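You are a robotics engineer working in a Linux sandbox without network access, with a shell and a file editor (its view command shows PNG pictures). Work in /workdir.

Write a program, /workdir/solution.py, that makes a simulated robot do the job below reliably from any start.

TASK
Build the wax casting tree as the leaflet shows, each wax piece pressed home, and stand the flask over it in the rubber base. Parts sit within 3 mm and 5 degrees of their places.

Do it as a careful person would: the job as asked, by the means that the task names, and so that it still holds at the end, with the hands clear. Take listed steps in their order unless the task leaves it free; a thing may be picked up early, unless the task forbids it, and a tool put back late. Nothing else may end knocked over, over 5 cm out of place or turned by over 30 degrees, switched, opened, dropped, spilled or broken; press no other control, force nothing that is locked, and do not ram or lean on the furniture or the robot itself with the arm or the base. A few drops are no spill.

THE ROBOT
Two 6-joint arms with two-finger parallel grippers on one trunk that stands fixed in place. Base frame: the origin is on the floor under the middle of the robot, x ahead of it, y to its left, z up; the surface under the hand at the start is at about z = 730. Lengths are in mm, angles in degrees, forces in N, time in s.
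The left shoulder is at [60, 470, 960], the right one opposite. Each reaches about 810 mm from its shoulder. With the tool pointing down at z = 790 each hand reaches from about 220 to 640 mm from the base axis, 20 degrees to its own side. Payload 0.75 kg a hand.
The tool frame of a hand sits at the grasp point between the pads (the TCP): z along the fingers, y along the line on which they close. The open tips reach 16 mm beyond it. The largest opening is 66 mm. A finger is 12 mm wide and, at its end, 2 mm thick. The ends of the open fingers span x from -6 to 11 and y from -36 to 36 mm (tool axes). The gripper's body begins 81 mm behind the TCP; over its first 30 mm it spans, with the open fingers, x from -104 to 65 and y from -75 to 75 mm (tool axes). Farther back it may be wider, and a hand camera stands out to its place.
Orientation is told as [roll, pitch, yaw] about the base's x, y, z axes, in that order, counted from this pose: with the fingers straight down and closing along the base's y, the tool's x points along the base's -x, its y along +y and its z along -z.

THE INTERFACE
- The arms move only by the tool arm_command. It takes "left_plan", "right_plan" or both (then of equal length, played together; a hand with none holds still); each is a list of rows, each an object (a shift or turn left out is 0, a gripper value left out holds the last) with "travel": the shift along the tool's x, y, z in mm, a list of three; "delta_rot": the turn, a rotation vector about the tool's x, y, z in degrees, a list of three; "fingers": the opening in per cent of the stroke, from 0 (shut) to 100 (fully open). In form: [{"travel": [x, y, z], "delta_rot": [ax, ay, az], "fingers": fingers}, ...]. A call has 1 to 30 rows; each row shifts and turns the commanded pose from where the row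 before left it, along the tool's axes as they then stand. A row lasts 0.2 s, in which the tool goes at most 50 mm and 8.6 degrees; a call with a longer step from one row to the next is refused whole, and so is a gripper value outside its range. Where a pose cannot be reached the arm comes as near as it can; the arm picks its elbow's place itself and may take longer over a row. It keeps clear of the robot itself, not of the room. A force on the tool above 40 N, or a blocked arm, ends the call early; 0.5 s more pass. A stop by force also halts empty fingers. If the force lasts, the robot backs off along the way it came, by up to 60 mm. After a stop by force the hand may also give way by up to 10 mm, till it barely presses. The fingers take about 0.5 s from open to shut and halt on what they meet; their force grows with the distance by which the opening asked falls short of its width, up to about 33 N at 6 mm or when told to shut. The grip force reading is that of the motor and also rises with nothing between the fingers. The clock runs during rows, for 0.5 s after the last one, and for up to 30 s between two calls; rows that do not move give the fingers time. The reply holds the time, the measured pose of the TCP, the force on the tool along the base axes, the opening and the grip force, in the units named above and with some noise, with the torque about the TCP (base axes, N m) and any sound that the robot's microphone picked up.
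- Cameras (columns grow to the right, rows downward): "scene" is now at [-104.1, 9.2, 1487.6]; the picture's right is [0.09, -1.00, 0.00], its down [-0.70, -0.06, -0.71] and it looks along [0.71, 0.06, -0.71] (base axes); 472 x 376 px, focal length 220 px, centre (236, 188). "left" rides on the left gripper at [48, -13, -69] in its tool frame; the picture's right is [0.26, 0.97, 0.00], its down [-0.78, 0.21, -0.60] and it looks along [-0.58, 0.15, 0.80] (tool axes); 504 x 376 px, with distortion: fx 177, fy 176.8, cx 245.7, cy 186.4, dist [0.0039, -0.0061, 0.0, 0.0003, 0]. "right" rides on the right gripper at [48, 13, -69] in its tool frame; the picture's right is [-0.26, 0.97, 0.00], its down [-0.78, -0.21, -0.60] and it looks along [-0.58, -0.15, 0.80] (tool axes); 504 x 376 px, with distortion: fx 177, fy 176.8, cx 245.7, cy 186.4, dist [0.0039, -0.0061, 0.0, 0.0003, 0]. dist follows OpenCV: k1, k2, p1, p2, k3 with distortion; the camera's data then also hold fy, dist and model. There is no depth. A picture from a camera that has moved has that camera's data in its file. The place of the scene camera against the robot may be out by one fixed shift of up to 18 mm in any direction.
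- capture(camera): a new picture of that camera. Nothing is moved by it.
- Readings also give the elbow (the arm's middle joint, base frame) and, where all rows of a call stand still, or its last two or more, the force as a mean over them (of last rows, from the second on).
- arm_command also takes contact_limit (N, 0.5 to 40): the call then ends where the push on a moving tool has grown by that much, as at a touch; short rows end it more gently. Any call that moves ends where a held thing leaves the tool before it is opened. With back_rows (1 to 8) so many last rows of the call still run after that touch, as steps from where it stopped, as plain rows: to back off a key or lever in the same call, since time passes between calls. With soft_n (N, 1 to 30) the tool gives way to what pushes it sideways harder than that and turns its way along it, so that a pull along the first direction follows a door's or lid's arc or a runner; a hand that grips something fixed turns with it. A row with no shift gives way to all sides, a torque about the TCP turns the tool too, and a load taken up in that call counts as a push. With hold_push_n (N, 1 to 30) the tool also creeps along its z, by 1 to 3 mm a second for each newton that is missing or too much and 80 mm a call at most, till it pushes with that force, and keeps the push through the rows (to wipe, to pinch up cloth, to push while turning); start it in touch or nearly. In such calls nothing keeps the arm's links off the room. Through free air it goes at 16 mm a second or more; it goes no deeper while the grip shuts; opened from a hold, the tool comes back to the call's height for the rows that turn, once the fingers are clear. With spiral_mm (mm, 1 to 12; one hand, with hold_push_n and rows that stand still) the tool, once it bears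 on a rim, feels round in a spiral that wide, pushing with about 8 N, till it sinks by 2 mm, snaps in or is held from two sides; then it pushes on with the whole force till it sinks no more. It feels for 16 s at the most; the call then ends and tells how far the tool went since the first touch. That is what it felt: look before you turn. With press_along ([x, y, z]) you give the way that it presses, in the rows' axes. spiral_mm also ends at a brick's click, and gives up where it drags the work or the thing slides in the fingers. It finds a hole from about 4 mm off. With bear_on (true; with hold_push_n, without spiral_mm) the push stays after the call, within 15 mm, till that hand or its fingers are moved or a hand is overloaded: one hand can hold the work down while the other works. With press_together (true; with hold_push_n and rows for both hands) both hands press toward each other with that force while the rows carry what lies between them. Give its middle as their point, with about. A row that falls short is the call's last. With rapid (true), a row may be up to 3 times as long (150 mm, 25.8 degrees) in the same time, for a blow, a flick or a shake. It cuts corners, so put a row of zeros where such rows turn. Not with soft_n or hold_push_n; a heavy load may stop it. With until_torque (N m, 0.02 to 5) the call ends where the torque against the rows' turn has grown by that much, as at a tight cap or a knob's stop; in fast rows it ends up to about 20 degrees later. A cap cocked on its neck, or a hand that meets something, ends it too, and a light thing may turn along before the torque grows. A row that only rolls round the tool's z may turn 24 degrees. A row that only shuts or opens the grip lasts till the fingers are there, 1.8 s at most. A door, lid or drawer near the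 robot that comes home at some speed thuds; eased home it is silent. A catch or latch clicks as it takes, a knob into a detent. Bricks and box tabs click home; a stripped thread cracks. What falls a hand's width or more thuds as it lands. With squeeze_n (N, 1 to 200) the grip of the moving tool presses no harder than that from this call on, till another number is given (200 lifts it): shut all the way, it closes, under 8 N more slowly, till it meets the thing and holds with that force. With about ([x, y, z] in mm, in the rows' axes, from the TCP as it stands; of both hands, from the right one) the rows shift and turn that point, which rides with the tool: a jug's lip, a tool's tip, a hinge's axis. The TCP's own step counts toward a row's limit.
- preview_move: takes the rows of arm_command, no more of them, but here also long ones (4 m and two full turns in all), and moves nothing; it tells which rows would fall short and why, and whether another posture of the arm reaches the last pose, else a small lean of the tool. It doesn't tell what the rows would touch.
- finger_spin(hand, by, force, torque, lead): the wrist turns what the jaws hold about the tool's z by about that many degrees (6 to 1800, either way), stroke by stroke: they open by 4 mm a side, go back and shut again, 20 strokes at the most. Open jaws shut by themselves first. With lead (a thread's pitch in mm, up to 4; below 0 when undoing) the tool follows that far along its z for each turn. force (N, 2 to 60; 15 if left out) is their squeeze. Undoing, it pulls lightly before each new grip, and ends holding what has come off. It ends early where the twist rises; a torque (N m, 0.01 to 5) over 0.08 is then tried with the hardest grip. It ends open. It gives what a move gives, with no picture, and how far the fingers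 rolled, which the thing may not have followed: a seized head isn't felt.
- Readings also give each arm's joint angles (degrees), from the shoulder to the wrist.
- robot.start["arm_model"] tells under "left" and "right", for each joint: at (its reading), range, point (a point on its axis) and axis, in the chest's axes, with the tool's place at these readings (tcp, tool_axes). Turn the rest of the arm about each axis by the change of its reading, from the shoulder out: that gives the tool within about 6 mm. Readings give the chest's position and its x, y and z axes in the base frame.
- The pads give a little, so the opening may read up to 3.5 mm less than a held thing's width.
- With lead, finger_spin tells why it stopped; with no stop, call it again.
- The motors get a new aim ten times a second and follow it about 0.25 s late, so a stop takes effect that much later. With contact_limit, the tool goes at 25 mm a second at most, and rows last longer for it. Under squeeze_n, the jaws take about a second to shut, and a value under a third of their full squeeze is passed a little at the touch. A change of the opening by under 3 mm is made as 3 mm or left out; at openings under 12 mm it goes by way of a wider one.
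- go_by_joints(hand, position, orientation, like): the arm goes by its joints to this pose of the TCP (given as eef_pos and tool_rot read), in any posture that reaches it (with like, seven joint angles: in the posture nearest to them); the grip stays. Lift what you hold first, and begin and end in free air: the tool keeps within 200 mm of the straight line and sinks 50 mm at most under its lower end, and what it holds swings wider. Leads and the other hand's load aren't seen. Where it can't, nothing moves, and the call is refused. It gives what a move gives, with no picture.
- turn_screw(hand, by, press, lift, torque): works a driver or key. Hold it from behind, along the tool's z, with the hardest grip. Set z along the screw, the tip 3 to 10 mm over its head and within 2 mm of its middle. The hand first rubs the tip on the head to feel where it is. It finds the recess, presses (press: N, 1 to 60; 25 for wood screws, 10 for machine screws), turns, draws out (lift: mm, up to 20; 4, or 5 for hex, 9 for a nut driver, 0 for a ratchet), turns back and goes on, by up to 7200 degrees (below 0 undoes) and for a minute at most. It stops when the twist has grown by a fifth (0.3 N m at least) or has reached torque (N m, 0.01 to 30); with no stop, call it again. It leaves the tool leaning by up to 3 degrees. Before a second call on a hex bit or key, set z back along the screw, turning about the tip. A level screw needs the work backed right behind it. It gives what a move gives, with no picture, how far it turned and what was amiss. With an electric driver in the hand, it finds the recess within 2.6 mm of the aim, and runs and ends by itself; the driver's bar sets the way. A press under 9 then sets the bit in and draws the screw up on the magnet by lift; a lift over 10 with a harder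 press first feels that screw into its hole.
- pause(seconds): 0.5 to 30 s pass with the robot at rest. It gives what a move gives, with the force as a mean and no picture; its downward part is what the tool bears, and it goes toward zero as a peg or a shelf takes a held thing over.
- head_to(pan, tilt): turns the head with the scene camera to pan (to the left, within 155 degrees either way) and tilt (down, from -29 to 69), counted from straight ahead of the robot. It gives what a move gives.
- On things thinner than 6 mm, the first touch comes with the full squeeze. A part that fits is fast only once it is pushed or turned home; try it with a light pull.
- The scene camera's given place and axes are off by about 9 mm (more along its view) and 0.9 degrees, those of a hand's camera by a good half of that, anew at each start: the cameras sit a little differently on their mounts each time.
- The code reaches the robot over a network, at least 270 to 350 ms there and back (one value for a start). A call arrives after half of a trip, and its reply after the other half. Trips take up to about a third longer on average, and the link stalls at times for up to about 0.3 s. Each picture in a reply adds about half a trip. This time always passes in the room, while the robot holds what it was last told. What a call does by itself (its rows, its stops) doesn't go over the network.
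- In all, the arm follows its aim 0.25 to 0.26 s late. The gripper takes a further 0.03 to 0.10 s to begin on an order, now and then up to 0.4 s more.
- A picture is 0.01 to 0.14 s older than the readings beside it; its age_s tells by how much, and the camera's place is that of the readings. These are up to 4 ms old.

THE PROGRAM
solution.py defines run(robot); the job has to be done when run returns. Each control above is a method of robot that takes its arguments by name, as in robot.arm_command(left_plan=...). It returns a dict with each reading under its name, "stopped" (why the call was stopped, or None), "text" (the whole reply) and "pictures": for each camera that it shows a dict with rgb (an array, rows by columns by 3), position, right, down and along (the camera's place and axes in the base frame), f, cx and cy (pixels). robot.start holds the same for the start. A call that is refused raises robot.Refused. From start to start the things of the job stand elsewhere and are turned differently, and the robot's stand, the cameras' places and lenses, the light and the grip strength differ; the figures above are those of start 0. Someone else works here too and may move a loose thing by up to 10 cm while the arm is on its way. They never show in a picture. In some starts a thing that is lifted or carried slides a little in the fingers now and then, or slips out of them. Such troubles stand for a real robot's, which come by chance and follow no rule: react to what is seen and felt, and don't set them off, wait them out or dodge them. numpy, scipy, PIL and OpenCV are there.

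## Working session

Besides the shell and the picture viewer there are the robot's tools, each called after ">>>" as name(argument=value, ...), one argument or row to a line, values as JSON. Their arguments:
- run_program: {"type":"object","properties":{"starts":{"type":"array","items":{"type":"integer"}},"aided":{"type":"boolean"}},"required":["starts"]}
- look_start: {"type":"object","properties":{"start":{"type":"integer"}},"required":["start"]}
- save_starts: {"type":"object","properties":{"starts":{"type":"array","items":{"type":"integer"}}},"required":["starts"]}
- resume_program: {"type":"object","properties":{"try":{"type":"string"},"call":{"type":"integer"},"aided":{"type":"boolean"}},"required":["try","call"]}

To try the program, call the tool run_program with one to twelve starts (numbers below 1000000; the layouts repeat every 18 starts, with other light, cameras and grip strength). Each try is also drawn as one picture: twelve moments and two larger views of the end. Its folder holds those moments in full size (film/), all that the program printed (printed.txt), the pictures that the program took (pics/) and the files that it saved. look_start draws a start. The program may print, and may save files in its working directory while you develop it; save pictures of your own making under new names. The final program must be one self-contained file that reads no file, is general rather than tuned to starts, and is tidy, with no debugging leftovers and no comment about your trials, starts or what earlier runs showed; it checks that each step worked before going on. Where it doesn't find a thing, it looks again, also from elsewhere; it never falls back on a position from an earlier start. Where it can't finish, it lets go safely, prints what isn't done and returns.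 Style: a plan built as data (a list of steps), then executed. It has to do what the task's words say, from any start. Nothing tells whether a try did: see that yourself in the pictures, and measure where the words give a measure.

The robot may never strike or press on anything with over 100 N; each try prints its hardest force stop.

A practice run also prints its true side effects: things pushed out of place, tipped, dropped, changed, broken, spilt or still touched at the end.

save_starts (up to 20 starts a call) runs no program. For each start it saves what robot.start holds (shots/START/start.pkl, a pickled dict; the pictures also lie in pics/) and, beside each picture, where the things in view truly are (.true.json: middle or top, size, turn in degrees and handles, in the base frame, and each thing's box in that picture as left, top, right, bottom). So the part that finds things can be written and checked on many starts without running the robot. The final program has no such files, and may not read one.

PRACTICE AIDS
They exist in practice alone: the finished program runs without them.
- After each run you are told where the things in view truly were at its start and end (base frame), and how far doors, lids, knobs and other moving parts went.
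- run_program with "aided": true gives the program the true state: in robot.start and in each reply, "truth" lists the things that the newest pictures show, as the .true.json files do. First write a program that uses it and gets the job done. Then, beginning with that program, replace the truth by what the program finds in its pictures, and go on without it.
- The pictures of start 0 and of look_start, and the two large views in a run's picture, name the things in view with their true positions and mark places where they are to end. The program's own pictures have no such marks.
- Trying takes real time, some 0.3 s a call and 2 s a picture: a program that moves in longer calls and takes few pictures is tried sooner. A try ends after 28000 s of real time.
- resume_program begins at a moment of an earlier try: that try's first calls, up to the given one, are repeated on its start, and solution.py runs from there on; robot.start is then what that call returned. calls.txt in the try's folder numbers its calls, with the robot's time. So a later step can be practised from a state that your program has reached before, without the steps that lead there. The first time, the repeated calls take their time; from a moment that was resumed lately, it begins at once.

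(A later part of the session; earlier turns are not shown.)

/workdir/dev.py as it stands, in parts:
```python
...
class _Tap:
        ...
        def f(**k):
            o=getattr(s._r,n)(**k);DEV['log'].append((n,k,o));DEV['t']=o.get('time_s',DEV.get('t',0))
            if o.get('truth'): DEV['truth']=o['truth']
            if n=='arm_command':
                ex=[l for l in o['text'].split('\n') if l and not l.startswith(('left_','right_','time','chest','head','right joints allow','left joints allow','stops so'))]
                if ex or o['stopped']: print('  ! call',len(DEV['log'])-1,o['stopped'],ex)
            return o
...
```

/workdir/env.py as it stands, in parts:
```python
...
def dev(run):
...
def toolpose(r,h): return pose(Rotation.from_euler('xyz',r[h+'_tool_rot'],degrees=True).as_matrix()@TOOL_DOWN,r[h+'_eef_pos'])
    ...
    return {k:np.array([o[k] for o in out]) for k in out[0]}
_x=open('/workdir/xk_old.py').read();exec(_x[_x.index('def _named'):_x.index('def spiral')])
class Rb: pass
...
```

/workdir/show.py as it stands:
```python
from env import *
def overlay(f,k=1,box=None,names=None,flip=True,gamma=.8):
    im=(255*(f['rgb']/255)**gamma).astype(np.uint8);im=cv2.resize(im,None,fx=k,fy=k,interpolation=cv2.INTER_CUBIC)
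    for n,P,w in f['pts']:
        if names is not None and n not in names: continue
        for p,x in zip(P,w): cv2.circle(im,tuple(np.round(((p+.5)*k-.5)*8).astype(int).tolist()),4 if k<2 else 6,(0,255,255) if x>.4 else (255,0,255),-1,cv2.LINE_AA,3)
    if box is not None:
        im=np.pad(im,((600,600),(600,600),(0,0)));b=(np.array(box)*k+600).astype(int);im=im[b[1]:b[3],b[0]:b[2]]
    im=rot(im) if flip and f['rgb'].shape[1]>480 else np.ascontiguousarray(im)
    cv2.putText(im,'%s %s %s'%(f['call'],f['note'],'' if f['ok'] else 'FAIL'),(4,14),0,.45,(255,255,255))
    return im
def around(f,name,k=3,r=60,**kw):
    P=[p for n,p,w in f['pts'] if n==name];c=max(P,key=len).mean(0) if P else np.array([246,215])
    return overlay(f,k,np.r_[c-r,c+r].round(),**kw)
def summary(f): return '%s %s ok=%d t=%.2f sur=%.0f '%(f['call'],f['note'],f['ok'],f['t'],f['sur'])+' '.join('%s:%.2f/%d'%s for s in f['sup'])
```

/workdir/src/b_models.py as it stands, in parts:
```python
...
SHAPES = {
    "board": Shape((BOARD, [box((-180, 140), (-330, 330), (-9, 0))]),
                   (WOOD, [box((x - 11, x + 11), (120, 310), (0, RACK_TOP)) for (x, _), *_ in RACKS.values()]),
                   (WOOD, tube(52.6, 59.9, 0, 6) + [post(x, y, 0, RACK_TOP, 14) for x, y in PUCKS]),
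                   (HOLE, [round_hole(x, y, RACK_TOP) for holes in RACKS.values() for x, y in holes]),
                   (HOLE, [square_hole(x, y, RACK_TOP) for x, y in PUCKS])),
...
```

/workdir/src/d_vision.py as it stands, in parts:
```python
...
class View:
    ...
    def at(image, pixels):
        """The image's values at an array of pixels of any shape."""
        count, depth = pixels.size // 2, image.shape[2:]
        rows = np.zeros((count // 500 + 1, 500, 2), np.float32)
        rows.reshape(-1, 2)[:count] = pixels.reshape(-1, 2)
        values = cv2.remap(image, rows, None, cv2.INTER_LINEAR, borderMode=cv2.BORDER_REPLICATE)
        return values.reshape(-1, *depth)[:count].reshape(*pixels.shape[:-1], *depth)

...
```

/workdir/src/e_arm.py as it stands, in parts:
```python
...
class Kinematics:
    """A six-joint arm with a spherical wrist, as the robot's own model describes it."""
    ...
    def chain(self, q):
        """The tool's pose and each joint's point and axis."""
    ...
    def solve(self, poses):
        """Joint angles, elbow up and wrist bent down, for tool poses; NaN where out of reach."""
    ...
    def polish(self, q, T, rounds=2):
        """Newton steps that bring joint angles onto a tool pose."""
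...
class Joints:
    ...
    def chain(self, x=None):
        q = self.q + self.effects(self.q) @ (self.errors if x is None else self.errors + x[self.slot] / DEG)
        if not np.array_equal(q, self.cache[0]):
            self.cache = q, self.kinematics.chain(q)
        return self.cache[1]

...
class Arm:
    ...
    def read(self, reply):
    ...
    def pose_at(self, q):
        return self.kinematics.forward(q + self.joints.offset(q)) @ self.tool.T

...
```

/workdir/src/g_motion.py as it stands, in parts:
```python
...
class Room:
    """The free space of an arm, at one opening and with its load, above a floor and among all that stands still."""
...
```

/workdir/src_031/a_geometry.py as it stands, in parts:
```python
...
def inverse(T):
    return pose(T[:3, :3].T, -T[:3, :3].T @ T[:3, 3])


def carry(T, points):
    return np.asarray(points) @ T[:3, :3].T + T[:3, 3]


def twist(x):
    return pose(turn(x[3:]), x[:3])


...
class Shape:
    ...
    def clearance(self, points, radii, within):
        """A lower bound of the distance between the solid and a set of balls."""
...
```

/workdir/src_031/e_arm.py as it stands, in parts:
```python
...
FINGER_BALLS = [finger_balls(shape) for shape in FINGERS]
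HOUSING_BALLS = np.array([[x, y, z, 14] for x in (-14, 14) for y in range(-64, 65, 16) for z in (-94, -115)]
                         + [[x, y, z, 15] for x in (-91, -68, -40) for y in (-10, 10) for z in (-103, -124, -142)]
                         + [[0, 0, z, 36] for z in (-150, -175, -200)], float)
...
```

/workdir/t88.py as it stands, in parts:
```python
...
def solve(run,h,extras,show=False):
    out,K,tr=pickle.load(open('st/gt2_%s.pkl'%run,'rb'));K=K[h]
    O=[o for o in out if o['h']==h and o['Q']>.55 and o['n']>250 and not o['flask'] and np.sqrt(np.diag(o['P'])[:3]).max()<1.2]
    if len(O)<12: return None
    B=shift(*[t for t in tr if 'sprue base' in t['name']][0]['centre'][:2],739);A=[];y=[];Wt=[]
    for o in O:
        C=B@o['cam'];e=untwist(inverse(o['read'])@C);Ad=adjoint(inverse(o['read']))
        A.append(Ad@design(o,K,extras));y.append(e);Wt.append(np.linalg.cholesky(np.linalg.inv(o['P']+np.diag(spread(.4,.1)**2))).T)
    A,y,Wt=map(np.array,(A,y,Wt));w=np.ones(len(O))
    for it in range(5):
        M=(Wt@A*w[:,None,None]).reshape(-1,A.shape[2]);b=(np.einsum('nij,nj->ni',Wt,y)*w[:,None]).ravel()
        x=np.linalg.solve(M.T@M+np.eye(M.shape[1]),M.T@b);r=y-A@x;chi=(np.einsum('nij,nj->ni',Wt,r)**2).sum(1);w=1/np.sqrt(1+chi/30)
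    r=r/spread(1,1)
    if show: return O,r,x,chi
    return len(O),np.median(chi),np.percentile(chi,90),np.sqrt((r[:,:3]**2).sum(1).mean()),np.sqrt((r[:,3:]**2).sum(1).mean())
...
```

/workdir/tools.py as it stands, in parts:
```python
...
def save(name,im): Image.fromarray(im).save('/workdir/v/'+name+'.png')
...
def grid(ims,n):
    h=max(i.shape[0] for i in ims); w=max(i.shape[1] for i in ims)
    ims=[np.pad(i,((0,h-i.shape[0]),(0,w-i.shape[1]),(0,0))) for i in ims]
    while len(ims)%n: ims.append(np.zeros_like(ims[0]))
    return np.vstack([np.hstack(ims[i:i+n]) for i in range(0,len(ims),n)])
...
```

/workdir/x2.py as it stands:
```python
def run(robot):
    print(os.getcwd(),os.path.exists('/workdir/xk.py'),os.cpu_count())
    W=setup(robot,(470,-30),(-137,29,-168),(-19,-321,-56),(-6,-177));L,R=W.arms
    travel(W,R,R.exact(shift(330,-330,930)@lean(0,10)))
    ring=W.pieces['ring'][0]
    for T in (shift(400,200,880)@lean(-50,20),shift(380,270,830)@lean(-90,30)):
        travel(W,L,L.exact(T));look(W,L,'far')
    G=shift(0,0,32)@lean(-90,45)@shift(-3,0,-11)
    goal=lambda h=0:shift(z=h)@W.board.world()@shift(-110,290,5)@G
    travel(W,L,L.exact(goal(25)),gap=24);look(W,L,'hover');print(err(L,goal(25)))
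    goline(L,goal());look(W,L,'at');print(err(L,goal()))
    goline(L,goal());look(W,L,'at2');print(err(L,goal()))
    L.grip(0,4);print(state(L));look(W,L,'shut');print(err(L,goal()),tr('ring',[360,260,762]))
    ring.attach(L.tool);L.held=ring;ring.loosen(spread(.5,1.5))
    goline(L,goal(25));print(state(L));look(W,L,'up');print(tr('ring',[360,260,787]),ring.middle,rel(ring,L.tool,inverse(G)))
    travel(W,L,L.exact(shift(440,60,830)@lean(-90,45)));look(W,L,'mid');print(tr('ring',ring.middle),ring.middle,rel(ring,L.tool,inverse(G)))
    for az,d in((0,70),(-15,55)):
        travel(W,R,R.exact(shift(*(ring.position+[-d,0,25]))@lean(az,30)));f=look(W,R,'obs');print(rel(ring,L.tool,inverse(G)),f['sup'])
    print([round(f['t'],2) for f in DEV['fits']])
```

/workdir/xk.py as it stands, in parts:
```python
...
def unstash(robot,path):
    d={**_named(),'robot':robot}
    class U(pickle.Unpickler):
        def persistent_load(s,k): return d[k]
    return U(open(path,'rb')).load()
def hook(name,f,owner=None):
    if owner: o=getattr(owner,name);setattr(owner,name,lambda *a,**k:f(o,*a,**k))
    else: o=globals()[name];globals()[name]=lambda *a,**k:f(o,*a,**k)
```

View /workdir/v/a.png

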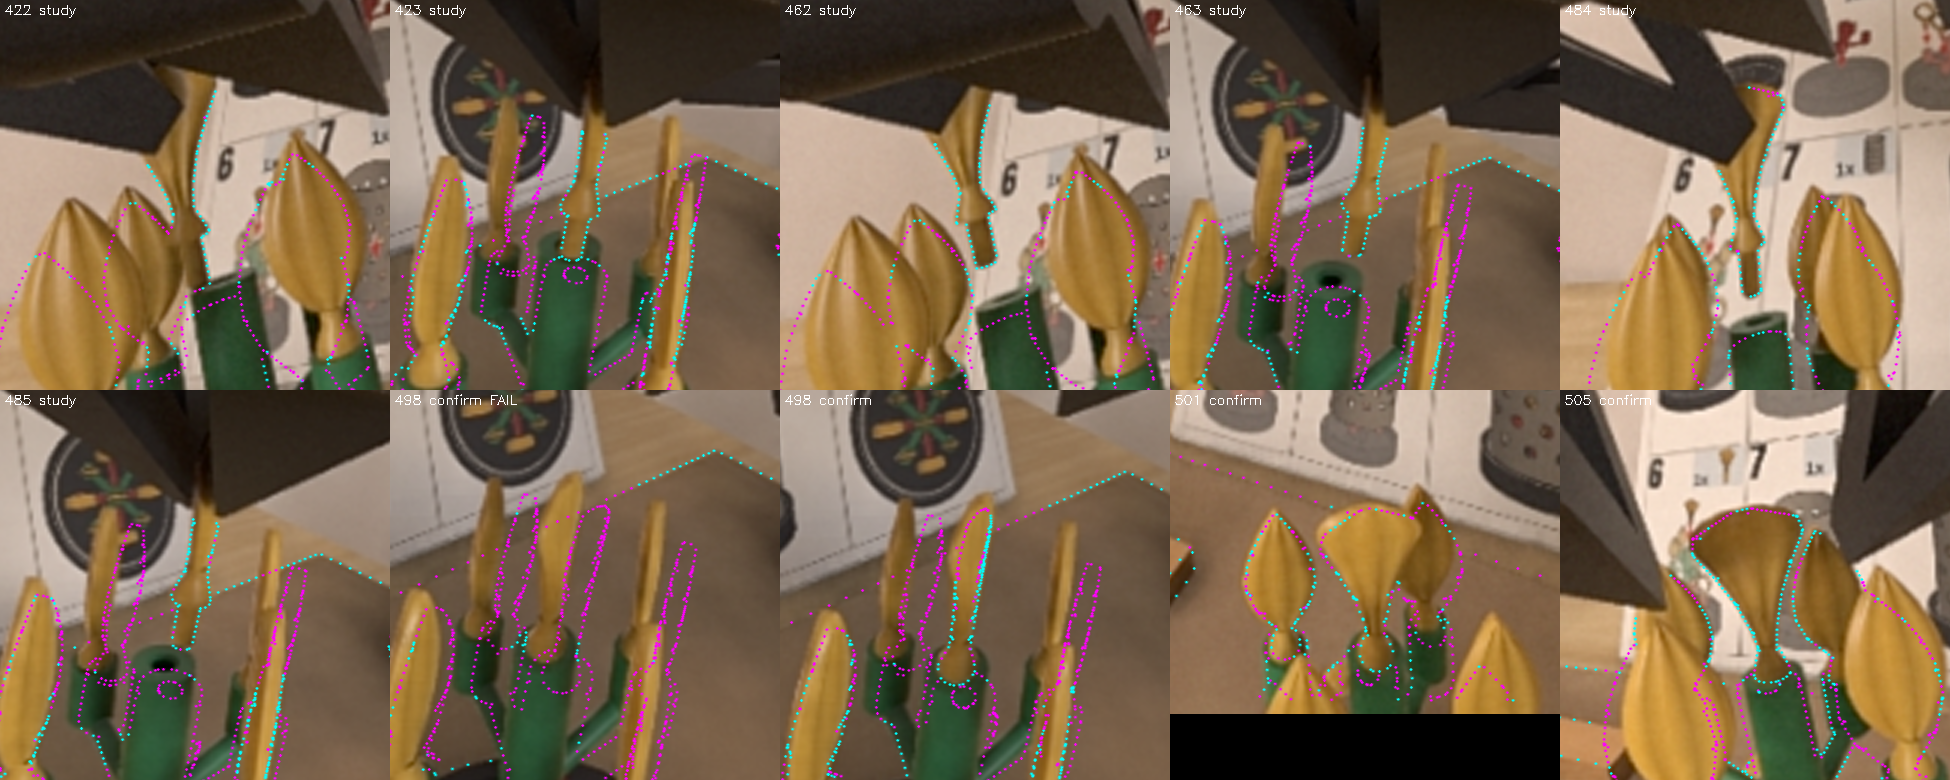

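```bash
cd /workdir && export OMP_NUM_THREADS=1 OPENBLAS_NUM_THREADS=1; cat > t94.py <<'E'
from env import *
for run in sys.argv[1:]:
    D=dev(run);last=None;s=''
    for k,l in enumerate(D['log']):
        for x in l[2].get('truth') or []:
            if 'sprue base' in x['name']:
                v=(*x['centre'],x['yaw'],x['tilt'])
                if last is None or np.abs(np.subtract(v,last)).max()>1.5: s+=' %d:(%d %d %d|%d %d)'%(k,*v);last=v
    print(run,s)
E
python3 t94.py 034_start43 034_start42 034_start47 034_start49 034_start54 032_start37 032_start40 032_start24; awk '/step 6/,/step 7/' runs/034_start43/trace.txt | grep -v confirm | cut -c1-330 | tail -24
```

```text
034_start43  0:(570 -30 750|-90 0) 72:(571 -30 751|-62 1) 197:(569 -29 750|-61 0) 237:(569 -31 750|-61 0) 278:(569 -29 750|-62 0) 336:(571 -29 750|-62 0) 365:(569 -29 750|-63 0) 418:(565 -32 755|-55 6) 490:(565 -32 755|-55 4) 494:(567 -31 754|-55 5) 509:(571 -29 752|-86 2) 511:(571 -29 752|-90 2) 514:(571 -29 750|-91 0)
034_start42  0:(570 20 750|-90 0) 104:(569 20 750|-60 0) 233:(569 21 750|-58 0) 235:(571 20 750|-58 0) 261:(569 21 750|-59 0) 295:(569 21 750|-61 0) 300:(569 19 750|-60 0) 358:(569 21 750|-58 0) 480:(569 19 750|-77 0) 482:(569 19 750|-79 0) 495:(571 20 750|-82 0) 497:(571 21 751|-84 1) 513:(571 21 750|-88 0)
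034_start47  0:(520 -130 750|-90 0) 178:(519 -130 750|-88 0) 217:(520 -131 750|-92 0) 390:(519 -131 752|-93 2) 394:(519 -131 750|-93 0) 540:(519 -130 750|-91 0)
034_start49  0:(420 20 750|-90 0) 191:(420 21 750|-88 0) 291:(420 21 750|-86 0) 354:(419 20 750|-89 1)
034_start54  0:(470 70 750|-90 0) 251:(470 70 750|-92 0) 280:(469 70 750|-94 0) 309:(470 71 750|-92 0) 372:(469 71 751|-94 1) 421:(470 71 750|-92 0)
032_start37  0:(420 -80 750|-90 0) 101:(420 -80 750|-88 0) 372:(421 -79 750|-86 0)
032_start40  0:(520 -180 750|-90 0) 91:(519 -180 750|-88 0) 367:(519 -181 750|-90 0) 434:(519 -181 751|-90 2) 438:(520 -181 750|-91 0)
032_start24  0:(570 20 750|-90 0) 88:(570 21 751|-62 1) 177:(570 20 750|-64 0) 474:(569 19 750|-79 0) 476:(569 19 750|-82 0) 487:(569 20 752|-83 0) 489:(569 20 750|-83 0) 500:(571 20 750|-84 0)
[324 787s]  held: gap 3.7 slip [ 0.2 -0.  -0.3  0.1 -3.   0.1] F [ 1. -0. -1.]
[326 801s]   observer True [-129.  -35.   53.] own [-15.  83.  97.]
[328 801s]   study 11 sup 0.82/70 f0.80 at [ 1.4  2.2 31.   3.7  0.1  0.7] sd [0.19 0.17 0.14] slip [ 1.   0.1 -0.1 -0.1  0.4  0.5]
[331 806s]   study 11 sup 0.84/75 f0.73 at [ 1.1  1.5 14.9  0.3 -0.4  0.6] sd [0.17 0.16 0.13] slip [ 1.2  0.1 -0.2 -0.   0.3  0.8]
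[334 813s]   lower True (-1.2 1.5|10.3|-2) (-0.8 0.3|10.0|-2) (-0.6 0.0|8.5|-1)
[335 817s]   enter None 4~: (0.7 0.5|1.1|6) []
[338 819s]   study 11 sup 0.65/57 f0.64 at [ 0.   0.3  1.2 -0.   0.3 -0.7] sd [0.22 0.24 0.14] slip [ 1.2 -0.1 -0.5 -0.  -0.3  1. ]
[341 826s]   push 8: (0.9 0.2|0.8|6) 12: (0.5 0.3|0.7|8) 16: (-0.0 0.1|-0.3|14) ['snap']
[345 834s]  released leaf at [ 0.  -0.   0.  -0.   0.1 -0.1] sup 0.73/128 base [ 0.5  0.7  0.  -0.   0.  29.3]
[345 834s] STASH
[345 834s] PICK left leaf at [-20.1 140.    5.1] tilt 42 askew 0 to [-17.7  17.7  31.5]    cpu 97
[352 852s]  shut: off [-0.4 -0.3 -0.4 -0.  -0.1  0.4] gap 3.7 F [ 3. -2.  0.]
[354 856s]   study 1 sup 0.82/80 f0.93 at [ 67.3 112.2 -50.1  -4.3  -0.1 -28.7] sd [0.45 1.34 0.69] slip [-0.8  0.  -1.1  0.5 -3.1  0.2]
[354 856s]  held: gap 3.7 slip [-0.8  0.  -1.1  0.5 -3.1  0.2] F [ 8. -4. -1.]
[356 866s]   observer True [-121.  -24.   44.] own [-15.  82. 104.]
[358 866s]   study 11 sup 0.82/76 f0.77 at [ 2.2  1.5 37.3  2.4  0.2  0.1] sd [0.19 0.18 0.15] slip [-0.8 -0.  -0.5  0.2 -0.9  0.2]
[361 872s]   study 11 sup 0.77/68 f0.83 at [-0.   1.3 14.5  0.8  0.4  0.6] sd [0.18 0.15 0.14] slip [-0.2 -0.1 -0.6 -0.4 -0.3  0.6]
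[364 879s]   lower True (-0.6 0.3|11.6|-2) (1.3 0.4|12.6|-0) (-1.1 -0.6|9.1|-3)
[365 883s]   enter None 4~: (-0.9 -0.3|1.1|8) []
[368 885s]   study 11 sup 0.94/59 f0.94 at [-0.2 -0.1  1.5 -1.8  0.4  1.6] sd [0.22 0.26 0.15] slip [-0.2 -0.3 -0.7 -0.3 -2.5  0.9]
[370 891s]   push 8: (0.6 -0.5|1.3|11) 12: (0.2 -0.3|0.3|9) ['snap']
[374 898s]  released leaf at [ 0.  -0.1  0.1  0.2  0.3  0.1] sup 0.81/120 base [-0.5  0.8  0.1 -0.   0.  27.8]
[374 898s] STASH
[374 898s] === step 7 press the fan into the top cpu 107
```

```bash
cd /workdir && export OMP_NUM_THREADS=1 OPENBLAS_NUM_THREADS=1; cat > t95.py <<'E'
from env import *
D=dev('034_start43')
for k in range(368,421):
    n,a,r=D['log'][k]
    t=[(x['name'][-9:],x['centre'],x['yaw'],x['tilt']) for x in r.get('truth') or [] if any(w in x['name'] for w in ('green','sprue'))]
    if n=='capture': print(k,'cap',a['camera'],t)
    else:
        h='left' if 'left_plan' in a else 'right';print(k,h,len(a[h+'_plan']),r[h+'_eef_pos'],r[h+'_force'],r.get('heard') or '',r['stopped'] or '')
E
python3 t95.py | cut -c1-170; cat t77.py
```

```text
368 cap left [(' wax tier', [569.0, -29.0, 814.0], -153.0, 0), ('prue base', [569.0, -29.0, 750.0], -63.0, 0)]
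369 left 4 [542.6, -16.8, 863.5] [-15.5, 12.2, 10.5]  
370 left 4 [542.3, -16.7, 862.5] [5.2, -4.8, 9.2] snap 
371 left 5 [542.1, -16.5, 862.9] [-10.8, 8.7, -1.2]  
372 left 4 [542.6, -17.1, 863.1] [1.6, -2.3, 0.3]  
373 left 11 [541.6, -16.8, 892.6] [-1.2, 1.3, -1.9]  
374 cap left [(' wax tier', [569.0, -29.0, 814.0], -153.0, 0), ('prue base', [569.0, -29.0, 750.0], -64.0, 0)]
375 left 25 [632.4, 159.2, 859.5] [9.9, -7.5, 0.0]  
376 cap left [(' wax tier', [569.0, -29.0, 814.0], -153.0, 0), ('prue base', [569.0, -29.0, 750.0], -64.0, 0)]
377 left 10 [632.3, 159.0, 807.3] [4.7, -3.6, 0.2]  
378 cap left [(' wax tier', [569.0, -29.0, 814.0], -153.0, 0), ('prue base', [569.0, -29.0, 750.0], -64.0, 0)]
379 left 9 [632.3, 160.9, 791.7] [-7.6, 6.7, 1.3]  
380 cap left [(' wax tier', [569.0, -29.0, 814.0], -153.0, 0), ('prue base', [569.0, -29.0, 750.0], -64.0, 0)]
381 left 3 [633.0, 159.6, 791.7] [-13.3, 11.7, 4.8]  
382 left 5 [634.3, 159.2, 792.8] [-4.2, 2.8, 3.7]  
383 left 13 [633.4, 158.9, 816.5] [-11.9, 9.3, -0.1]  
384 cap left [(' wax tier', [569.0, -29.0, 814.0], -153.0, 0), ('prue base', [569.0, -29.0, 750.0], -64.0, 0)]
385 left 12 [547.9, 258.9, 827.9] [1.4, -1.4, 0.5]  
386 right 30 [496.3, 64.1, 810.6] [-6.4, -7.9, 5.7]  
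387 right 6 [493.4, 59.8, 786.5] [-1.4, -1.5, 0.6]  
388 cap right [(' wax tier', [569.0, -29.0, 814.0], -153.0, 0), ('prue base', [569.0, -29.0, 750.0], -64.0, 0)]
389 cap left [(' wax tier', [569.0, -29.0, 814.0], -153.0, 0), ('prue base', [569.0, -29.0, 750.0], -64.0, 0)]
390 left 10 [545.2, 257.8, 809.3] [2.2, -2.0, 4.9]  
391 cap right [(' wax tier', [569.0, -29.0, 814.0], -153.0, 0), ('prue base', [569.0, -29.0, 750.0], -64.0, 0)]
392 cap left [(' wax tier', [569.0, -29.0, 814.0], -153.0, 0), ('prue base', [569.0, -29.0, 750.0], -64.0, 0)]
393 left 3 [543.6, 257.7, 805.5] [-4.3, 4.7, 4.4]  
394 left 3 [543.1, 257.7, 802.5] [-10.4, 8.4, 3.9]  
395 left 3 [543.4, 257.2, 801.6] [-9.1, 7.2, 4.3]  
396 left 3 [544.5, 257.0, 799.5] [-3.2, 1.9, 4.9]  
397 left 14 [545.1, 257.4, 794.4] [-2.8, 2.6, 3.9]  
398 left 14 [544.3, 257.2, 792.0] [1.4, -2.7, 7.3]  
399 left 5 [544.4, 257.3, 792.1] [-0.2, -0.8, 0.7]  
400 cap right [(' wax tier', [569.0, -29.0, 814.0], -153.0, 0), ('prue base', [569.0, -29.0, 750.0], -64.0, 0)]
401 cap left [(' wax tier', [569.0, -29.0, 814.0], -153.0, 0), ('prue base', [569.0, -29.0, 750.0], -64.0, 0)]
402 left 4 [545.0, 257.6, 792.7] [2.4, -2.0, -0.8]  
403 left 11 [544.5, 257.5, 829.1] [-3.2, 3.0, 0.5]  
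404 cap left [(' wax tier', [569.0, -29.0, 814.0], -153.0, 0), ('prue base', [569.0, -29.0, 750.0], -64.0, 0)]
405 left 30 [509.9, 265.6, 820.9] [1.4, -1.1, 3.1]  
406 left 15 [546.0, 266.9, 856.2] [-5.4, 0.0, 0.3]  
407 cap left [(' wax tier', [569.0, -29.0, 814.0], -153.0, 0), ('prue base', [569.0, -29.0, 750.0], -64.0, 0)]
408 left 11 [548.6, 267.5, 805.4] [4.6, -0.1, -0.2]  
409 cap left [(' wax tier', [569.0, -29.0, 814.0], -153.0, 0), ('prue base', [569.0, -29.0, 750.0], -64.0, 0)]
410 left 10 [545.4, 268.4, 785.2] [-7.4, 1.2, 1.1]  
411 cap left [(' wax tier', [569.0, -29.0, 814.0], -153.0, 0), ('prue base', [569.0, -29.0, 750.0], -64.0, 0)]
412 left 3 [546.2, 268.0, 785.9] [-8.4, 1.9, 1.6]  
413 left 3 [546.6, 268.0, 786.1] [-3.7, 0.4, 0.7]  
414 left 5 [547.2, 268.5, 786.5] [-0.8, -0.5, 1.5]  
415 left 13 [547.9, 268.4, 811.9] [4.4, -0.3, -0.8]  
416 cap left [(' wax tier', [569.0, -29.0, 814.0], -153.0, 0), ('prue base', [569.0, -29.0, 750.0], -64.0, 0)]
417 left 23 [565.2, -22.0, 907.0] [-20.0, 15.0, -1.8]  
418 right 13 [559.5, -67.7, 875.5] [0.3, -1.4, -0.1]  
419 cap right [(' wax tier', [571.0, -30.0, 819.0], -143.0, 6), ('prue base', [565.0, -32.0, 755.0], -55.0, 6)]
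420 cap left [(' wax tier', [571.0, -30.0, 819.0], -143.0, 6), ('prue base', [565.0, -32.0, 755.0], -55.0, 6)]
from show import *
D=dev('032_start43');h='right'
for i in (16,17,18,19,20,21):
    r=D['log'][i][2];print(i,[t for t in r.get('truth',[]) if 'flask' in str(t)][:1], r.get('right_force'))
print(D['log'][19][2]['text'][:1500])
S=D['log'][0][2];K=Kinematics(S['arm_model'][h],np.array(S['chest position']));C=toolpose(S,h)
f=[f for f in D['fits'] if f['call']==18][0];P=dict(f['poses']);F=P['flask'];print(F[:3,3])
sh=SHAPES['flask']
for i,(n,k,r) in enumerate(D['log'][:22]):
    if n!='arm_command' or h+'_plan' not in k: continue
    for row in k[h+'_plan']:
        C=C@twist(np.r_[np.round(row.get('travel',[0]*3),1),np.radians(row.get('delta_rot',[0]*3))])
        if i==19:
            q=K.polish(K.solve(C)[0],C);T,pts,_=K.chain(q)
            loc=np.vstack([FINGER_BALLS[0]-[0,33,0,0],FINGER_BALLS[1]+[0,33,0,0],HOUSING_BALLS])
            p=carry(inverse(F)@T,loc[:,:3]);L=carry(inverse(F),np.linspace(pts[4],pts[2],8))
            print(q.round(0),'tcp',T[:3,3].round(0),'wrist',pts[4].round(0),'hand %.0f link %.0f'%(sh.clearance(p,loc[:,3],200),sh.clearance(L,np.full(8,38.),200)))
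```

```bash
cd /workdir && export OMP_NUM_THREADS=1 OPENBLAS_NUM_THREADS=1; cat > t96.py <<'E'
from show import *
def paths(run,calls,ref):
  D=dev(run);S=D['log'][0][2];f=[f for f in D['fits'] if f['call']<=ref][-1]
  things=[(n,T) for n,T in f['poses'] if n in SHAPES and n not in ('platform','table','leaflet')]
  for h in ('left','right'):
    K=Kinematics(S['arm_model'][h],np.array(S['chest position']));C=toolpose(S,h)
    for i,(n,k,r) in enumerate(D['log'][:max(calls)+1]):
        if n!='arm_command' or h+'_plan' not in k: continue
        for row in k[h+'_plan']:
            C=C@twist(np.r_[np.round(row.get('travel',[0]*3),1),np.radians(row.get('delta_rot',[0]*3))])
            if i in calls:
                q=K.polish(K.solve(C)[0],C);T,pts,_=K.chain(q+OFF[h]);g=r[h+'_finger_gap']/2
                loc=np.vstack([FINGER_BALLS[0]-[0,g,0,0],FINGER_BALLS[1]+[0,g,0,0],HOUSING_BALLS,[[54,13*(1 if h=='right' else -1),-76,15]]])
                d=sorted((round(SHAPES[m].clearance(carry(inverse(F)@T,loc[:,:3]),loc[:,3],100)),m) for m,F in things)
                print(i,h[0],q.round(0),'tcp',T[:3,3].round(0),d[:2])
        if i in calls: print('   read',r[h+'_joint angles'])
OFF={'left':np.array([0,0,0,0,.3,5.7]),'right':np.array([-1.2,-.1,-.7,4.6,1.7,-1.2])}
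if __name__=='__main__': paths('034_start43',(417,418),411)
E
python3 t96.py
```

```text
417 l [   9.   38.   97.   70.   43. -121.] tcp [548. 266. 812.] [(6, 'fan'), (39, 'board')]
417 l [   9.   39.   96.   70.   43. -120.] tcp [549. 262. 809.] [(5, 'fan'), (36, 'board')]
417 l [  10.   39.   95.   68.   43. -117.] tcp [553. 253. 812.] [(9, 'fan'), (38, 'board')]
417 l [  12.   40.   92.   66.   43. -113.] tcp [558. 240. 816.] [(19, 'fan'), (42, 'board')]
417 l [  14.   40.   89.   63.   43. -108.] tcp [563. 223. 821.] [(32, 'fan'), (47, 'board')]
417 l [  16.   41.   84.   59.   43. -102.] tcp [569. 200. 828.] [(44, 'fan'), (54, 'board')]
417 l [ 19.  43.  79.  55.  43. -94.] tcp [575. 173. 838.] [(51, 'fan'), (64, 'board')]
417 l [ 22.  44.  74.  50.  43. -86.] tcp [580. 143. 849.] [(67, 'fan'), (75, 'board')]
417 l [ 26.  45.  68.  45.  43. -77.] tcp [582. 111. 863.] [(89, 'board'), (93, 'leaf')]
417 l [ 29.  47.  62.  40.  43. -69.] tcp [583.  80. 878.] [(64, 'leaf'), (73, 'green')]
417 l [ 32.  48.  57.  36.  43. -61.] tcp [581.  52. 892.] [(41, 'leaf'), (60, 'green')]
417 l [ 34.  49.  53.  32.  43. -55.] tcp [578.  28. 906.] [(30, 'leaf'), (52, 'leaf')]
417 l [ 36.  50.  50.  29.  43. -50.] tcp [574.   9. 917.] [(32, 'leaf'), (45, 'leaf')]
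417 l [ 38.  50.  47.  27.  43. -46.] tcp [571.  -5. 926.] [(41, 'leaf'), (46, 'leaf')]
417 l [ 39.  51.  45.  25.  43. -43.] tcp [568. -15. 932.] [(49, 'leaf'), (51, 'leaf')]
417 l [ 40.  51.  44.  24.  43. -41.] tcp [565. -23. 938.] [(55, 'leaf'), (56, 'leaf')]
417 l [ 40.  52.  44.  24.  43. -41.] tcp [565. -23. 929.] [(46, 'leaf'), (47, 'leaf')]
417 l [ 40.  53.  44.  24.  43. -41.] tcp [564. -22. 910.] [(31, 'leaf'), (31, 'leaf')]
417 l [ 40.  54.  44.  24.  43. -41.] tcp [564. -22. 901.] [(22, 'leaf'), (25, 'leaf')]
417 l [ 40.  54.  44.  24.  43. -41.] tcp [564. -22. 901.] [(22, 'leaf'), (25, 'leaf')]
417 l [ 40.  53.  44.  24.  43. -41.] tcp [565. -21. 910.] [(30, 'leaf'), (31, 'leaf')]
417 l [ 40.  53.  44.  24.  43. -41.] tcp [565. -21. 910.] [(30, 'leaf'), (31, 'leaf')]
417 l [ 40.  53.  44.  24.  43. -41.] tcp [565. -21. 910.] [(30, 'leaf'), (31, 'leaf')]
   read [39.7, 54.1, 0.0, 43.2, 23.9, 43.7, -41.1]
418 r [  53.   55.   75. -143.   18.  154.] tcp [517.  47. 809.] [(27, 'leaf'), (29, 'green')]
418 r [  53.   54.   76. -143.   18.  154.] tcp [520.  44. 820.] [(22, 'leaf'), (28, 'green')]
418 r [  52.   52.   77. -142.   17.  152.] tcp [528.  32. 829.] [(11, 'leaf'), (18, 'green')]
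418 r [  50.   49.   80. -141.   17.  150.] tcp [540.  12. 843.] [(-1, 'leaf'), (2, 'green')]
418 r [  48.   46.   83. -139.   16.  148.] tcp [553. -13. 860.] [(1, 'green'), (3, 'leaf')]
418 r [  45.   42.   86. -138.   15.  145.] tcp [563. -40. 876.] [(1, 'leaf'), (5, 'leaf')]
418 r [  43.   39.   88. -137.   14.  143.] tcp [570. -61. 889.] [(10, 'leaf'), (20, 'leaf')]
418 r [  42.   38.   90. -136.   14.  142.] tcp [574. -75. 897.] [(20, 'leaf'), (31, 'leaf')]
418 r [  42.   37.   90. -135.   13.  142.] tcp [576. -83. 902.] [(29, 'leaf'), (39, 'leaf')]
418 r [  42.   37.   90. -135.   13.  142.] tcp [576. -83. 902.] [(29, 'leaf'), (39, 'leaf')]
418 r [  42.   38.   90. -136.   13.  142.] tcp [576. -82. 887.] [(19, 'leaf'), (32, 'leaf')]
418 r [  42.   38.   90. -136.   13.  142.] tcp [576. -82. 887.] [(19, 'leaf'), (32, 'leaf')]
418 r [  42.   38.   90. -136.   13.  142.] tcp [576. -82. 887.] [(19, 'leaf'), (32, 'leaf')]
   read [41.7, 38.5, 0.0, 90.0, -136.1, 13.1, 142.4]
```

```bash
cd /workdir && export OMP_NUM_THREADS=1 OPENBLAS_NUM_THREADS=1; ls runs/034_start43/st_*; cat > t97.py <<'E'
from env import *
_x=open('/workdir/xk.py').read();exec(_x[_x.index('def _named'):_x.index('def hook')])
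def getW(run,call): return unstash(Rb(),'/workdir/runs/%s/st_%d.pkl'%(run,call))[0]
if __name__=='__main__':
  W=getW('034_start43',404);a=W.right;print(a.joints.errors,a.gap,a.q,a.camera.T[:3,3])
  R=Room(W,a,a.gap,alone=True)
  for q in ([53,55,75,-143,18,154],[53,54,76,-143,18,154],[52,52,77,-142,17,152],[50,49,80,-141,17,150],[48,46,83,-139,16,148],[45,42,86,-138,15,145],[43,39,88,-137,14,143],[42,38,90,-136,14,142]):
    q=np.array(q,float);print(q,R.at(q,50).round(1),R.at(q+[0,1.5,0,0,0,0],50).round(1),a.pose_at(q)[:3,3].round(0))
E
python3 t97.py
```

```text
runs/034_start43/st_11.pkl
runs/034_start43/st_113.pkl
runs/034_start43/st_146.pkl
runs/034_start43/st_178.pkl
runs/034_start43/st_207.pkl
runs/034_start43/st_247.pkl
runs/034_start43/st_281.pkl
runs/034_start43/st_30.pkl
runs/034_start43/st_313.pkl
runs/034_start43/st_345.pkl
runs/034_start43/st_374.pkl
runs/034_start43/st_404.pkl
runs/034_start43/st_498.pkl
runs/034_start43/st_516.pkl
runs/034_start43/st_567.pkl
runs/034_start43/st_63.pklTraceback (most recent call last):
  File "/workdir/t97.py", line 5, in <module>
    W=getW('034_start43',404);a=W.right;print(a.joints.errors,a.gap,a.q,a.camera.T[:3,3])
  File "/workdir/t97.py", line 3, in getW
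    def getW(run,call): return unstash(Rb(),'/workdir/runs/%s/st_%d.pkl'%(run,call))[0]
                               ~~~~~~~^^^^^^^^^^^^^^^^^^^^^^^^^^^^^^^^^^^^^^^^^^^^^^
  File "<string>", line 11, in unstash
  File "<string>", line 2, in _named
NameError: name 'types' is not defined. Did you mean: 'type'? Or did you forget to import 'types'?
```

```bash
cd /workdir && export OMP_NUM_THREADS=1 OPENBLAS_NUM_THREADS=1; sed -i '1a import types' t97.py; python3 t97.py; cat > t98.py <<'E'
from show import *
D=dev('034_start43')
save('a',grid([overlay([f for f in D['fits'] if f['call']==c][0]) for c in (388,400,419)],3))
E
python3 t98.py
```

```text
[-1.31 -0.41 -0.6   4.17  1.54 -1.03  0.18 -0.2   0.14  0.18] 21.1 [  53.99   56.91   74.33 -142.15   17.89  153.35] [ 47.31  15.47 -77.99]
[  53.   55.   75. -143.   18.  154.] 21.5 23.9 [522.  45. 816.]
[  53.   54.   76. -143.   18.  154.] 21.1 24.2 [521.  43. 821.]
[  52.   52.   77. -142.   17.  152.] 13.4 14.2 [528.  35. 835.]
[  50.   49.   80. -141.   17.  150.] -1.1 -1.4 [540.  12. 848.]
[  48.   46.   83. -139.   16.  148.] 0.2 1.6 [550. -12. 858.]
[  45.   42.   86. -138.   15.  145.] 6.3 0.4 [566. -43. 880.]
[  43.   39.   88. -137.   14.  143.] 17.6 2.4 [574. -64. 897.]
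[  42.   38.   90. -136.   14.  142.] 19.3 10.5 [575. -79. 893.]
```

View /workdir/v/a.png

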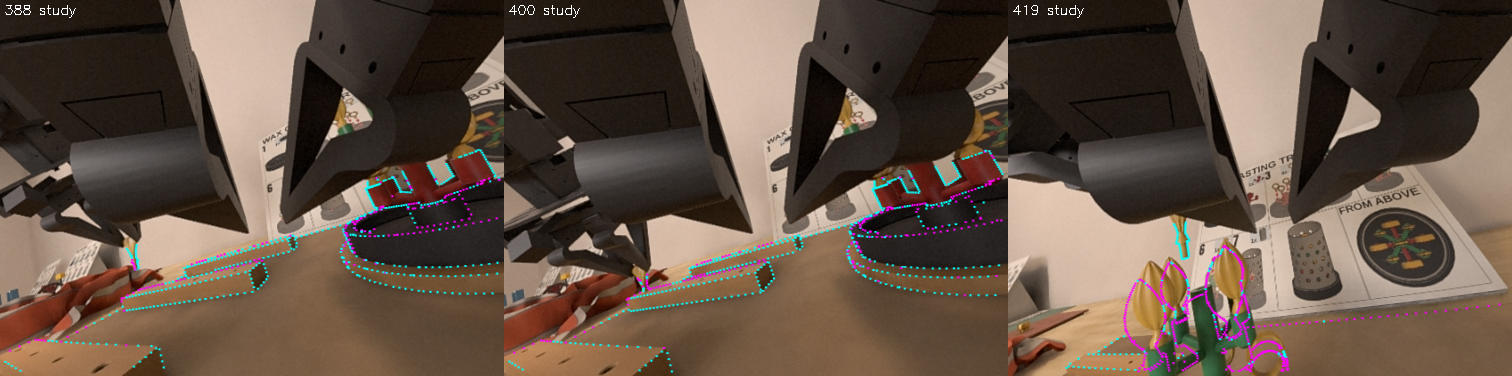

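```bash
cd /workdir && cat src/i_*; cat ed.py
```

```text
# ------------------------------------------------------------------------------------ planning

class Grip:
    """A way to hold a thing. Its frame lies between the pads, with y along the closing line and z up.

    aligns: how truly the pads line the thing up, in degrees about the frame's axes.
    askew: how far the thing turns in its rack to suit the pads. low: the tips rest on the board.
    """

    def __init__(self, frame, tilt, width, opening, cost, aligns, askew=0, bite=5, low=False):
        self.frame, self.width, self.opening, self.cost = frame, width, opening, cost
        self.aligns, self.askew, self.low = np.array(aligns), askew, low
        self.hold = frame @ lean(0, tilt) @ shift(-3, 0, bite - 16)
        self.take = spin(askew) @ self.hold


def face_grips(height, width, stiff=False):
    """Grips on the faces of a flat piece; a stiff one does not quite line up with the pads."""
    return [Grip(spin(side) @ shift(z=height), tilt, width, 22 + abs(askew) / 4,
                 abs(tilt - 42) / 5 + abs(askew) / 4 + 30 * bool(stiff and askew),
                 (1, 50, 50 if stiff and not askew else 1), askew)
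            for side, tilt, askew in box((-90, 90), range(22, 63, 5), (0, -9, 9, -17, 17, -25, 25))]


def edge_grips(height, width, lying):
    """Grips on the edges of a flat piece; lying is the height of these edges when it lies on the board."""
    grips = [Grip(spin(side) @ shift(z=height), tilt, width, width + 14, 8 + abs(tilt - 42) / 5, (50, 50, 50))
             for side, tilt in box((0, 180), range(22, 73, 5))]
    return grips + [Grip(spin(side) @ shift(lying - 6.3, 0, height), tilt, width, width + 12, 60 + abs(tilt - 66) / 5,
                         (50, 50, 50), low=True) for side, tilt in box((0, 180), range(50, 87, 4))]


def trunk_grips(height, width):
    return [Grip(spin(side) @ shift(z=height), tilt, width, 30, abs(tilt - 35) / 5, (1, 50, 50))
            for side, tilt in box(range(0, 360, 15), range(5, 70, 10))]


def wall_grips(radius, top, width):
    return [Grip(spin(angle) @ shift(radius, 0, top - 9 + tilt / 12) @ spin(side), tilt, width, 28,
                 abs(tilt - 20) / 5, (4, 50, 50), bite=9)
            for angle, side, tilt in box(range(0, 360, 15), (-90, 90), (0, 10, 20, 30, 40, 48, 55))]


GRIPS = {"ring": face_grips(31, 6.7) + edge_grips(25, 21.6, 3.3),
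         "leaf": face_grips(30, 3.8, stiff=True) + edge_grips(26.5, 16.2, 2.5),
         "fan": face_grips(32, 3.8, stiff=True) + edge_grips(35.5, 20.8, 2.3),
         "red": trunk_grips(39, 12.2), "green": trunk_grips(47, 11),
         "flask": wall_grips(FLASK_RADIUS - 1, FLASK_HEIGHT, 2.8)}


class Seat:
    """A place for a thing: its pose there, the turns that look alike, and how it goes in.

    depth: how far it sinks in. rise: the height it is brought in at. play: how far off it may seem once it is in.
    """

    def __init__(self, parent, T, turns, depth=PEG, rise=PEG + HOVER, play=2.5, snaps=True):
        self.parent, self.T, self.turns, self.play = parent, T, turns, play
        self.depth, self.rise, self.snaps, self.filled = depth, rise, snaps, False

    def world(self):
        return self.parent.world() @ self.T


class Move:
    """An arm takes a thing by a grip to a seat, where it stands at one of the seat's turns."""

    def __init__(self, arm, body, grip, seat, turn_):
        self.arm, self.body, self.grip, self.seat, self.turn = arm, body, grip, seat, turn_
        self.bias = np.zeros(3)

    def goal(self, rise):
        """The tool's pose with the held thing so far above its seat.

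        The thing is upright, but high up it may lean towards the arm to spare that a full stretch.
        """
        foot, hold = self.seat.world() @ shift(z=rise), spin(self.turn) @ inverse(self.body.T)
        axis = unit(np.cross(foot[:3, 3] - self.arm.kinematics.shoulder, EZ)) @ foot[:3, :3]
        angles = np.linspace(0, np.clip((rise - PEG - HOVER) / 9, 0, 14), 8)
        poses = np.array([foot @ spin(angle, axis) @ hold for angle in angles])
        return poses[np.argmin(strain(self.arm.angles_for(poses)) + angles / 10)]

    def miss(self):
        """How far the foot of the thing is beside and above its seat."""
        x, y, z = carry(inverse(self.seat.world()), self.body.position)
        return np.hypot(x, y), z


def strain(q):
    """How awkward postures are: stretched out, with a straight wrist or near a joint's stop."""
    over = [(q[..., 1] - 52) / 4, (30 - q[..., 4]) / 6, (np.abs(q[..., 3]) - 110) / 15, (np.abs(q[..., 5]) - 130) / 15,
            (q[..., 4] - 105) / 6, (52 - q[..., 2]) / 7]
    return np.nan_to_num((np.maximum(over, 0) ** 2).sum(0), nan=np.inf)


def reach_cost(arm, poses, rises):
    """The strain of tool poses and of the places straight above them."""
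    costs = [strain(arm.angles_for(shift(z=rise) @ poses.reshape(-1, 4, 4))) for rise in rises]
    return np.max(costs, axis=0).reshape(poses.shape[:-2])


def raised(T, rise):
    """A tool pose drawn back upwards in the plane between the fingers."""
    return shift(*rise * unit(EZ - T[2, 1] * T[:3, 1])) @ T


def headroom(world, arm, body, gap, T):
    """The least clearance of the hand on its way down to a tool pose."""
    room = Room(world, arm, gap, spare=[body], alone=True)
    return min(room.at(q, 8) for q in arm.angles_for(np.array([raised(T, rise) for rise in (0, 12, HOVER)])))


def pick_headroom(world, arm, body, grip):
    """The least clearance of the open hand on its way to a grip; that to the thing itself counts double."""
    T = body.world() @ grip.take
    room = headroom(world, arm, body, grip.opening, raised(T, 5 * grip.low))
    for q in arm.angles_for(np.array([raised(T, rise) for rise in (0, 8, 16)])) if room > 0 else ():
        points, radii = arm.balls(q, grip.opening)
        room = min(room, 2 * body.shape.clearance(carry(inverse(body.world()), points), radii, 8))
    return room


def crowding(clearance):
    return np.inf if clearance < 2 else 40 / clearance - 5


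def by_cost(option):
    return option[0]


def cheapest(costs, extra):
    """The index with the least sum of a known cost and an extra one that is dear to work out."""
    best = np.inf, None
    for tried, i in enumerate(np.argsort(costs, axis=None)):
        index = np.unravel_index(i, costs.shape)
        if costs[index] >= best[0] or best[1] and tried > 300:
            break
        best = min(best, (costs[index] + extra(*index), index), key=by_cost)
    return best


def is_upright(body):
    return angle_between(body.world()[:3, 2], EZ) < 30


def plan_move(world, arm, body, seat):
    """The best way for an arm to take a thing to a seat, with its cost."""
    upright = is_upright(body)
    grips = [grip for grip in GRIPS[body.name] if not (grip.low if upright else grip.askew)]
    takes = body.world() @ np.array([grip.take for grip in grips])
    places = seat.world() @ np.array([spin(angle) for angle in seat.turns]) @ np.array([[grip.hold] for grip in grips])
    costs = reach_cost(arm, takes, (0, HOVER)) / 2 + [grip.cost for grip in grips] + (takes[:, 2, 1] / 0.2) ** 2
    costs = costs[:, None] + reach_cost(arm, places, (0, min(seat.rise, 80)))
    picking = functools.cache(lambda i: crowding(pick_headroom(world, arm, body, grips[i])))
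    cost, index = cheapest(costs, lambda i, j: picking(i) if picking(i) == np.inf else
                           picking(i) + crowding(headroom(world, arm, body, grips[i].width + 9, places[i, j])))
    return cost, index and Move(arm, body, grips[index[0]], seat, seat.turns[index[1]])


def stands(world, body):
    """The free holes on the board where a wax part can be stood for a new grip."""
    others = [thing for thing in world.things if thing not in (body, world.board)]
    middles = carry(inverse(world.board.world()), [thing.middle for thing in others])[:, :2]
    apart = 3 + body.shape.half[1] + np.array([thing.shape.half[1] for thing in others])
    if body.name in RACKS:
        yaws = (0, -20, 20) if is_upright(body) else (0, -20, 20, -45, 45, 90)
        holes, turns = itertools.chain(*RACKS.values()), (0, 180)
    else:
        holes, yaws, turns = [] if body is world.flask else PUCKS, (0,), (0, 90, 180, 270)
    return [Seat(world.board, shift(x, y, RACK_TOP - PEG) @ spin(yaw), turns, snaps=False)
            for x, y in holes if (cdist([(x, y)], middles) > apart).all() for yaw in yaws]


def plan_relay(world, arms, body, seat):
    """The best move of a wax part to a stand from which one of the arms can take it on to its seat."""
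    best, home = (np.inf, None), body.T
    for stand in stands(world, body):
        body.T = stand.T
        onward = min(plan_move(world, arm, body, seat)[0] for arm in arms)
        body.T = home
        for arm in world.arms if onward < best[0] else ():
            cost, move = plan_move(world, arm, body, stand)
            best = min(best, (cost + onward, move), key=by_cost)
    return best


def plan_stow(world, arm):
    """The best move of the held piece to a stand, or None."""
    moves = [Move(arm, arm.held, arm.move.grip, stand, yaw) for stand in stands(world, arm.held) for yaw in stand.turns]
    goals = np.reshape([move.goal(0) for move in moves], (-1, 4, 4))
    room = lambda i: crowding(headroom(world, arm, arm.held, arm.gap + 10, goals[i]))
    index = moves and cheapest(reach_cost(arm, goals, (0, PEG + HOVER)), room)[1]
    return moves[index[0]] if index else None


def plan_step(world, name, seats):
    """The next move towards filling one of the seats with a thing of the given kind."""
    bodies = [body for body in world.stock[name] if not body.placed]
    seats, arms = [seat for seat in seats if not seat.filled], world.arms
    if name in RACKS:
        arms, side = [world.builder], np.sign(world.builder.kinematics.shoulder[1])
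        bodies.sort(key=lambda body: -side * body.position[1])
        seats.sort(key=lambda seat: side * seat.T[1, 3])
    for body in bodies:
        cost, move = min((plan_move(world, arm, body, seats[0]) for arm in arms), key=by_cost)
        if cost > 25:
            detour, relay = plan_relay(world, arms, body, seats[0])
            move = relay if detour + 15 < cost else move
        if move:
            return move
    raise Lost(bodies[0], "cannot be taken to its place")


def arc(world, angle, count):
    """The movements that carry a pose round the base's axis, in so many steps up to an angle."""
    centre = world.base.world()
    return np.array([centre @ spin(part) @ inverse(centre) for part in np.linspace(0, angle, count + 1)])


def plan_turn(world, handle, angle):
    """The arm and the grip that take a part of the tree farthest through an angle, and the angle that is left."""
    grips = [grip for grip in GRIPS[handle.name] if not (grip.askew or grip.low)]
    for share in (1, 0.85, 0.7, 0.55):
        poses = np.array([arc(world, share * angle + 4 * np.sign(angle), 3) @ handle.world() @ grip.hold
                          for grip in grips])
        costs = np.array([reach_cost(arm, poses, (0, HOVER)).max(1) for arm in world.arms])
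        room = lambda i, j: min(headroom(world, world.arms[i], handle, grips[j].opening, T) for T in poses[j])
        index = cheapest(costs + [grip.cost for grip in grips], lambda i, j: crowding(room(i, j)))[1]
        if index:
            return world.arms[index[0]], grips[index[1]], (1 - share) * angle
    raise Trouble("no way to turn the tree")


def plan_stance(world):
    """Which arm sets the flat pieces, and how far the base is turned to bring their cups within its reach."""
    red = shift(z=BOSS_TOP - PEG)
    green = red @ shift(z=RED_TOP - PEG)
    seats = np.array([red @ shift(x, y, RED_CUP_TOP - PEG) for x, y in RED_CUPS]
                     + [green @ shift(x, y, GREEN_CUP_TOP - PEG) for x, y in GREEN_CUPS])
    holds = np.array([grip.hold for grip in GRIPS["ring"] if grip.cost < 5 and not grip.askew])
    takes = {name: np.array([grip.take for grip in GRIPS[name] if grip.cost < 15]) for name in RACKS}
    pieces = [piece.world() @ takes[name] for name in RACKS for piece in world.stock[name]]
    options = []
    for arm in world.arms:
        relays = sum(reach_cost(arm, poses, [0]).min() > 15 for poses in pieces)
        for angle in (0, -20, 20, -28, 28, -36, 36):
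            worst = reach_cost(arm, world.board.world() @ spin(angle) @ seats[:, None] @ holds, [0]).min(1).max()
            options.append((worst + 3 * relays + (4 + abs(angle) / 20) * bool(angle), arm, angle))
    return min(options, key=by_cost)[1:]


def sub(f,a,b):
    import glob
    f=glob.glob('/workdir/src/'+f+'*')[0] if len(f)==1 else f
    s=open(f).read();assert s.count(a)==1,(f,a[:60],s.count(a));open(f,'w').write(s.replace(a,b))
def redef(f,name,new):
    "replace a top-level def/class (or method 'Class.meth') by new text"
    import glob,ast
    f=glob.glob('/workdir/src/'+f+'*')[0];s=open(f).read();body=ast.parse(s).body
    for part in name.split('.'):
        node=[n for n in body if getattr(n,'name',None)==part][0];body=node.body
    L=s.split('\n');a=min([node.lineno]+[d.lineno for d in node.decorator_list])-1;b=node.end_lineno
    if new: L[a:b]=new.strip('\n').split('\n')
    else:
        while b<len(L) and not L[b]: b+=1
        L[a:b]=[]
    open(f,'w').write('\n'.join(L))
```

```bash
cd /workdir && export OMP_NUM_THREADS=1 OPENBLAS_NUM_THREADS=1; cat > t99.py <<'E'
from show import *
for run in ['032_start37','032_start40','032_start24','034_start42','034_start43','034_start47','034_start49','034_start54']:
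    D=dev(run);v=[]
    for f in D['fits']:
        if f['rgb'].shape[1]<480 or not f['sup']: continue
        P=dict(f['poses'])
        if 'base' not in P: continue
        on=[n for n in ('base','red','green') if n in P and np.hypot(*(P[n]-P['base'])[:2,3])<1 and (P[n]-P['base'])[2,3]<52]
        s=[x for x in f['sup'] if x[0] in on]
        if s:
            m=max(s,key=lambda x:x[2])
            if m[2]>60: v.append((f['call'],m[1],m[2],m[0]))
    print(run,len(v),np.percentile([x[1] for x in v],[1,5,25,50]),[x for x in v if x[1]<.36][:9])
E
python3 t99.py
```

```text
032_start37 112 [0.65 0.7  0.75 0.8 ] []
032_start40 102 [0.58 0.59 0.73 0.8 ] []
032_start24 125 [0.66 0.73 0.78 0.82] []
034_start42 130 [0.65 0.69 0.77 0.81] []
034_start43 118 [0.06 0.14 0.68 0.78] [(419, 0.08, 159, 'green'), (420, 0.15, 230, 'green'), (422, 0.08, 159, 'green'), (423, 0.15, 275, 'green'), (439, 0.08, 154, 'green'), (440, 0.16, 267, 'green'), (442, 0.08, 157, 'green'), (443, 0.16, 273, 'green'), (459, 0.06, 154, 'green')]
034_start47 114 [0.59 0.61 0.71 0.78] []
034_start49 97 [0.57 0.62 0.72 0.75] []
034_start54 121 [0.56 0.63 0.73 0.78] []
```

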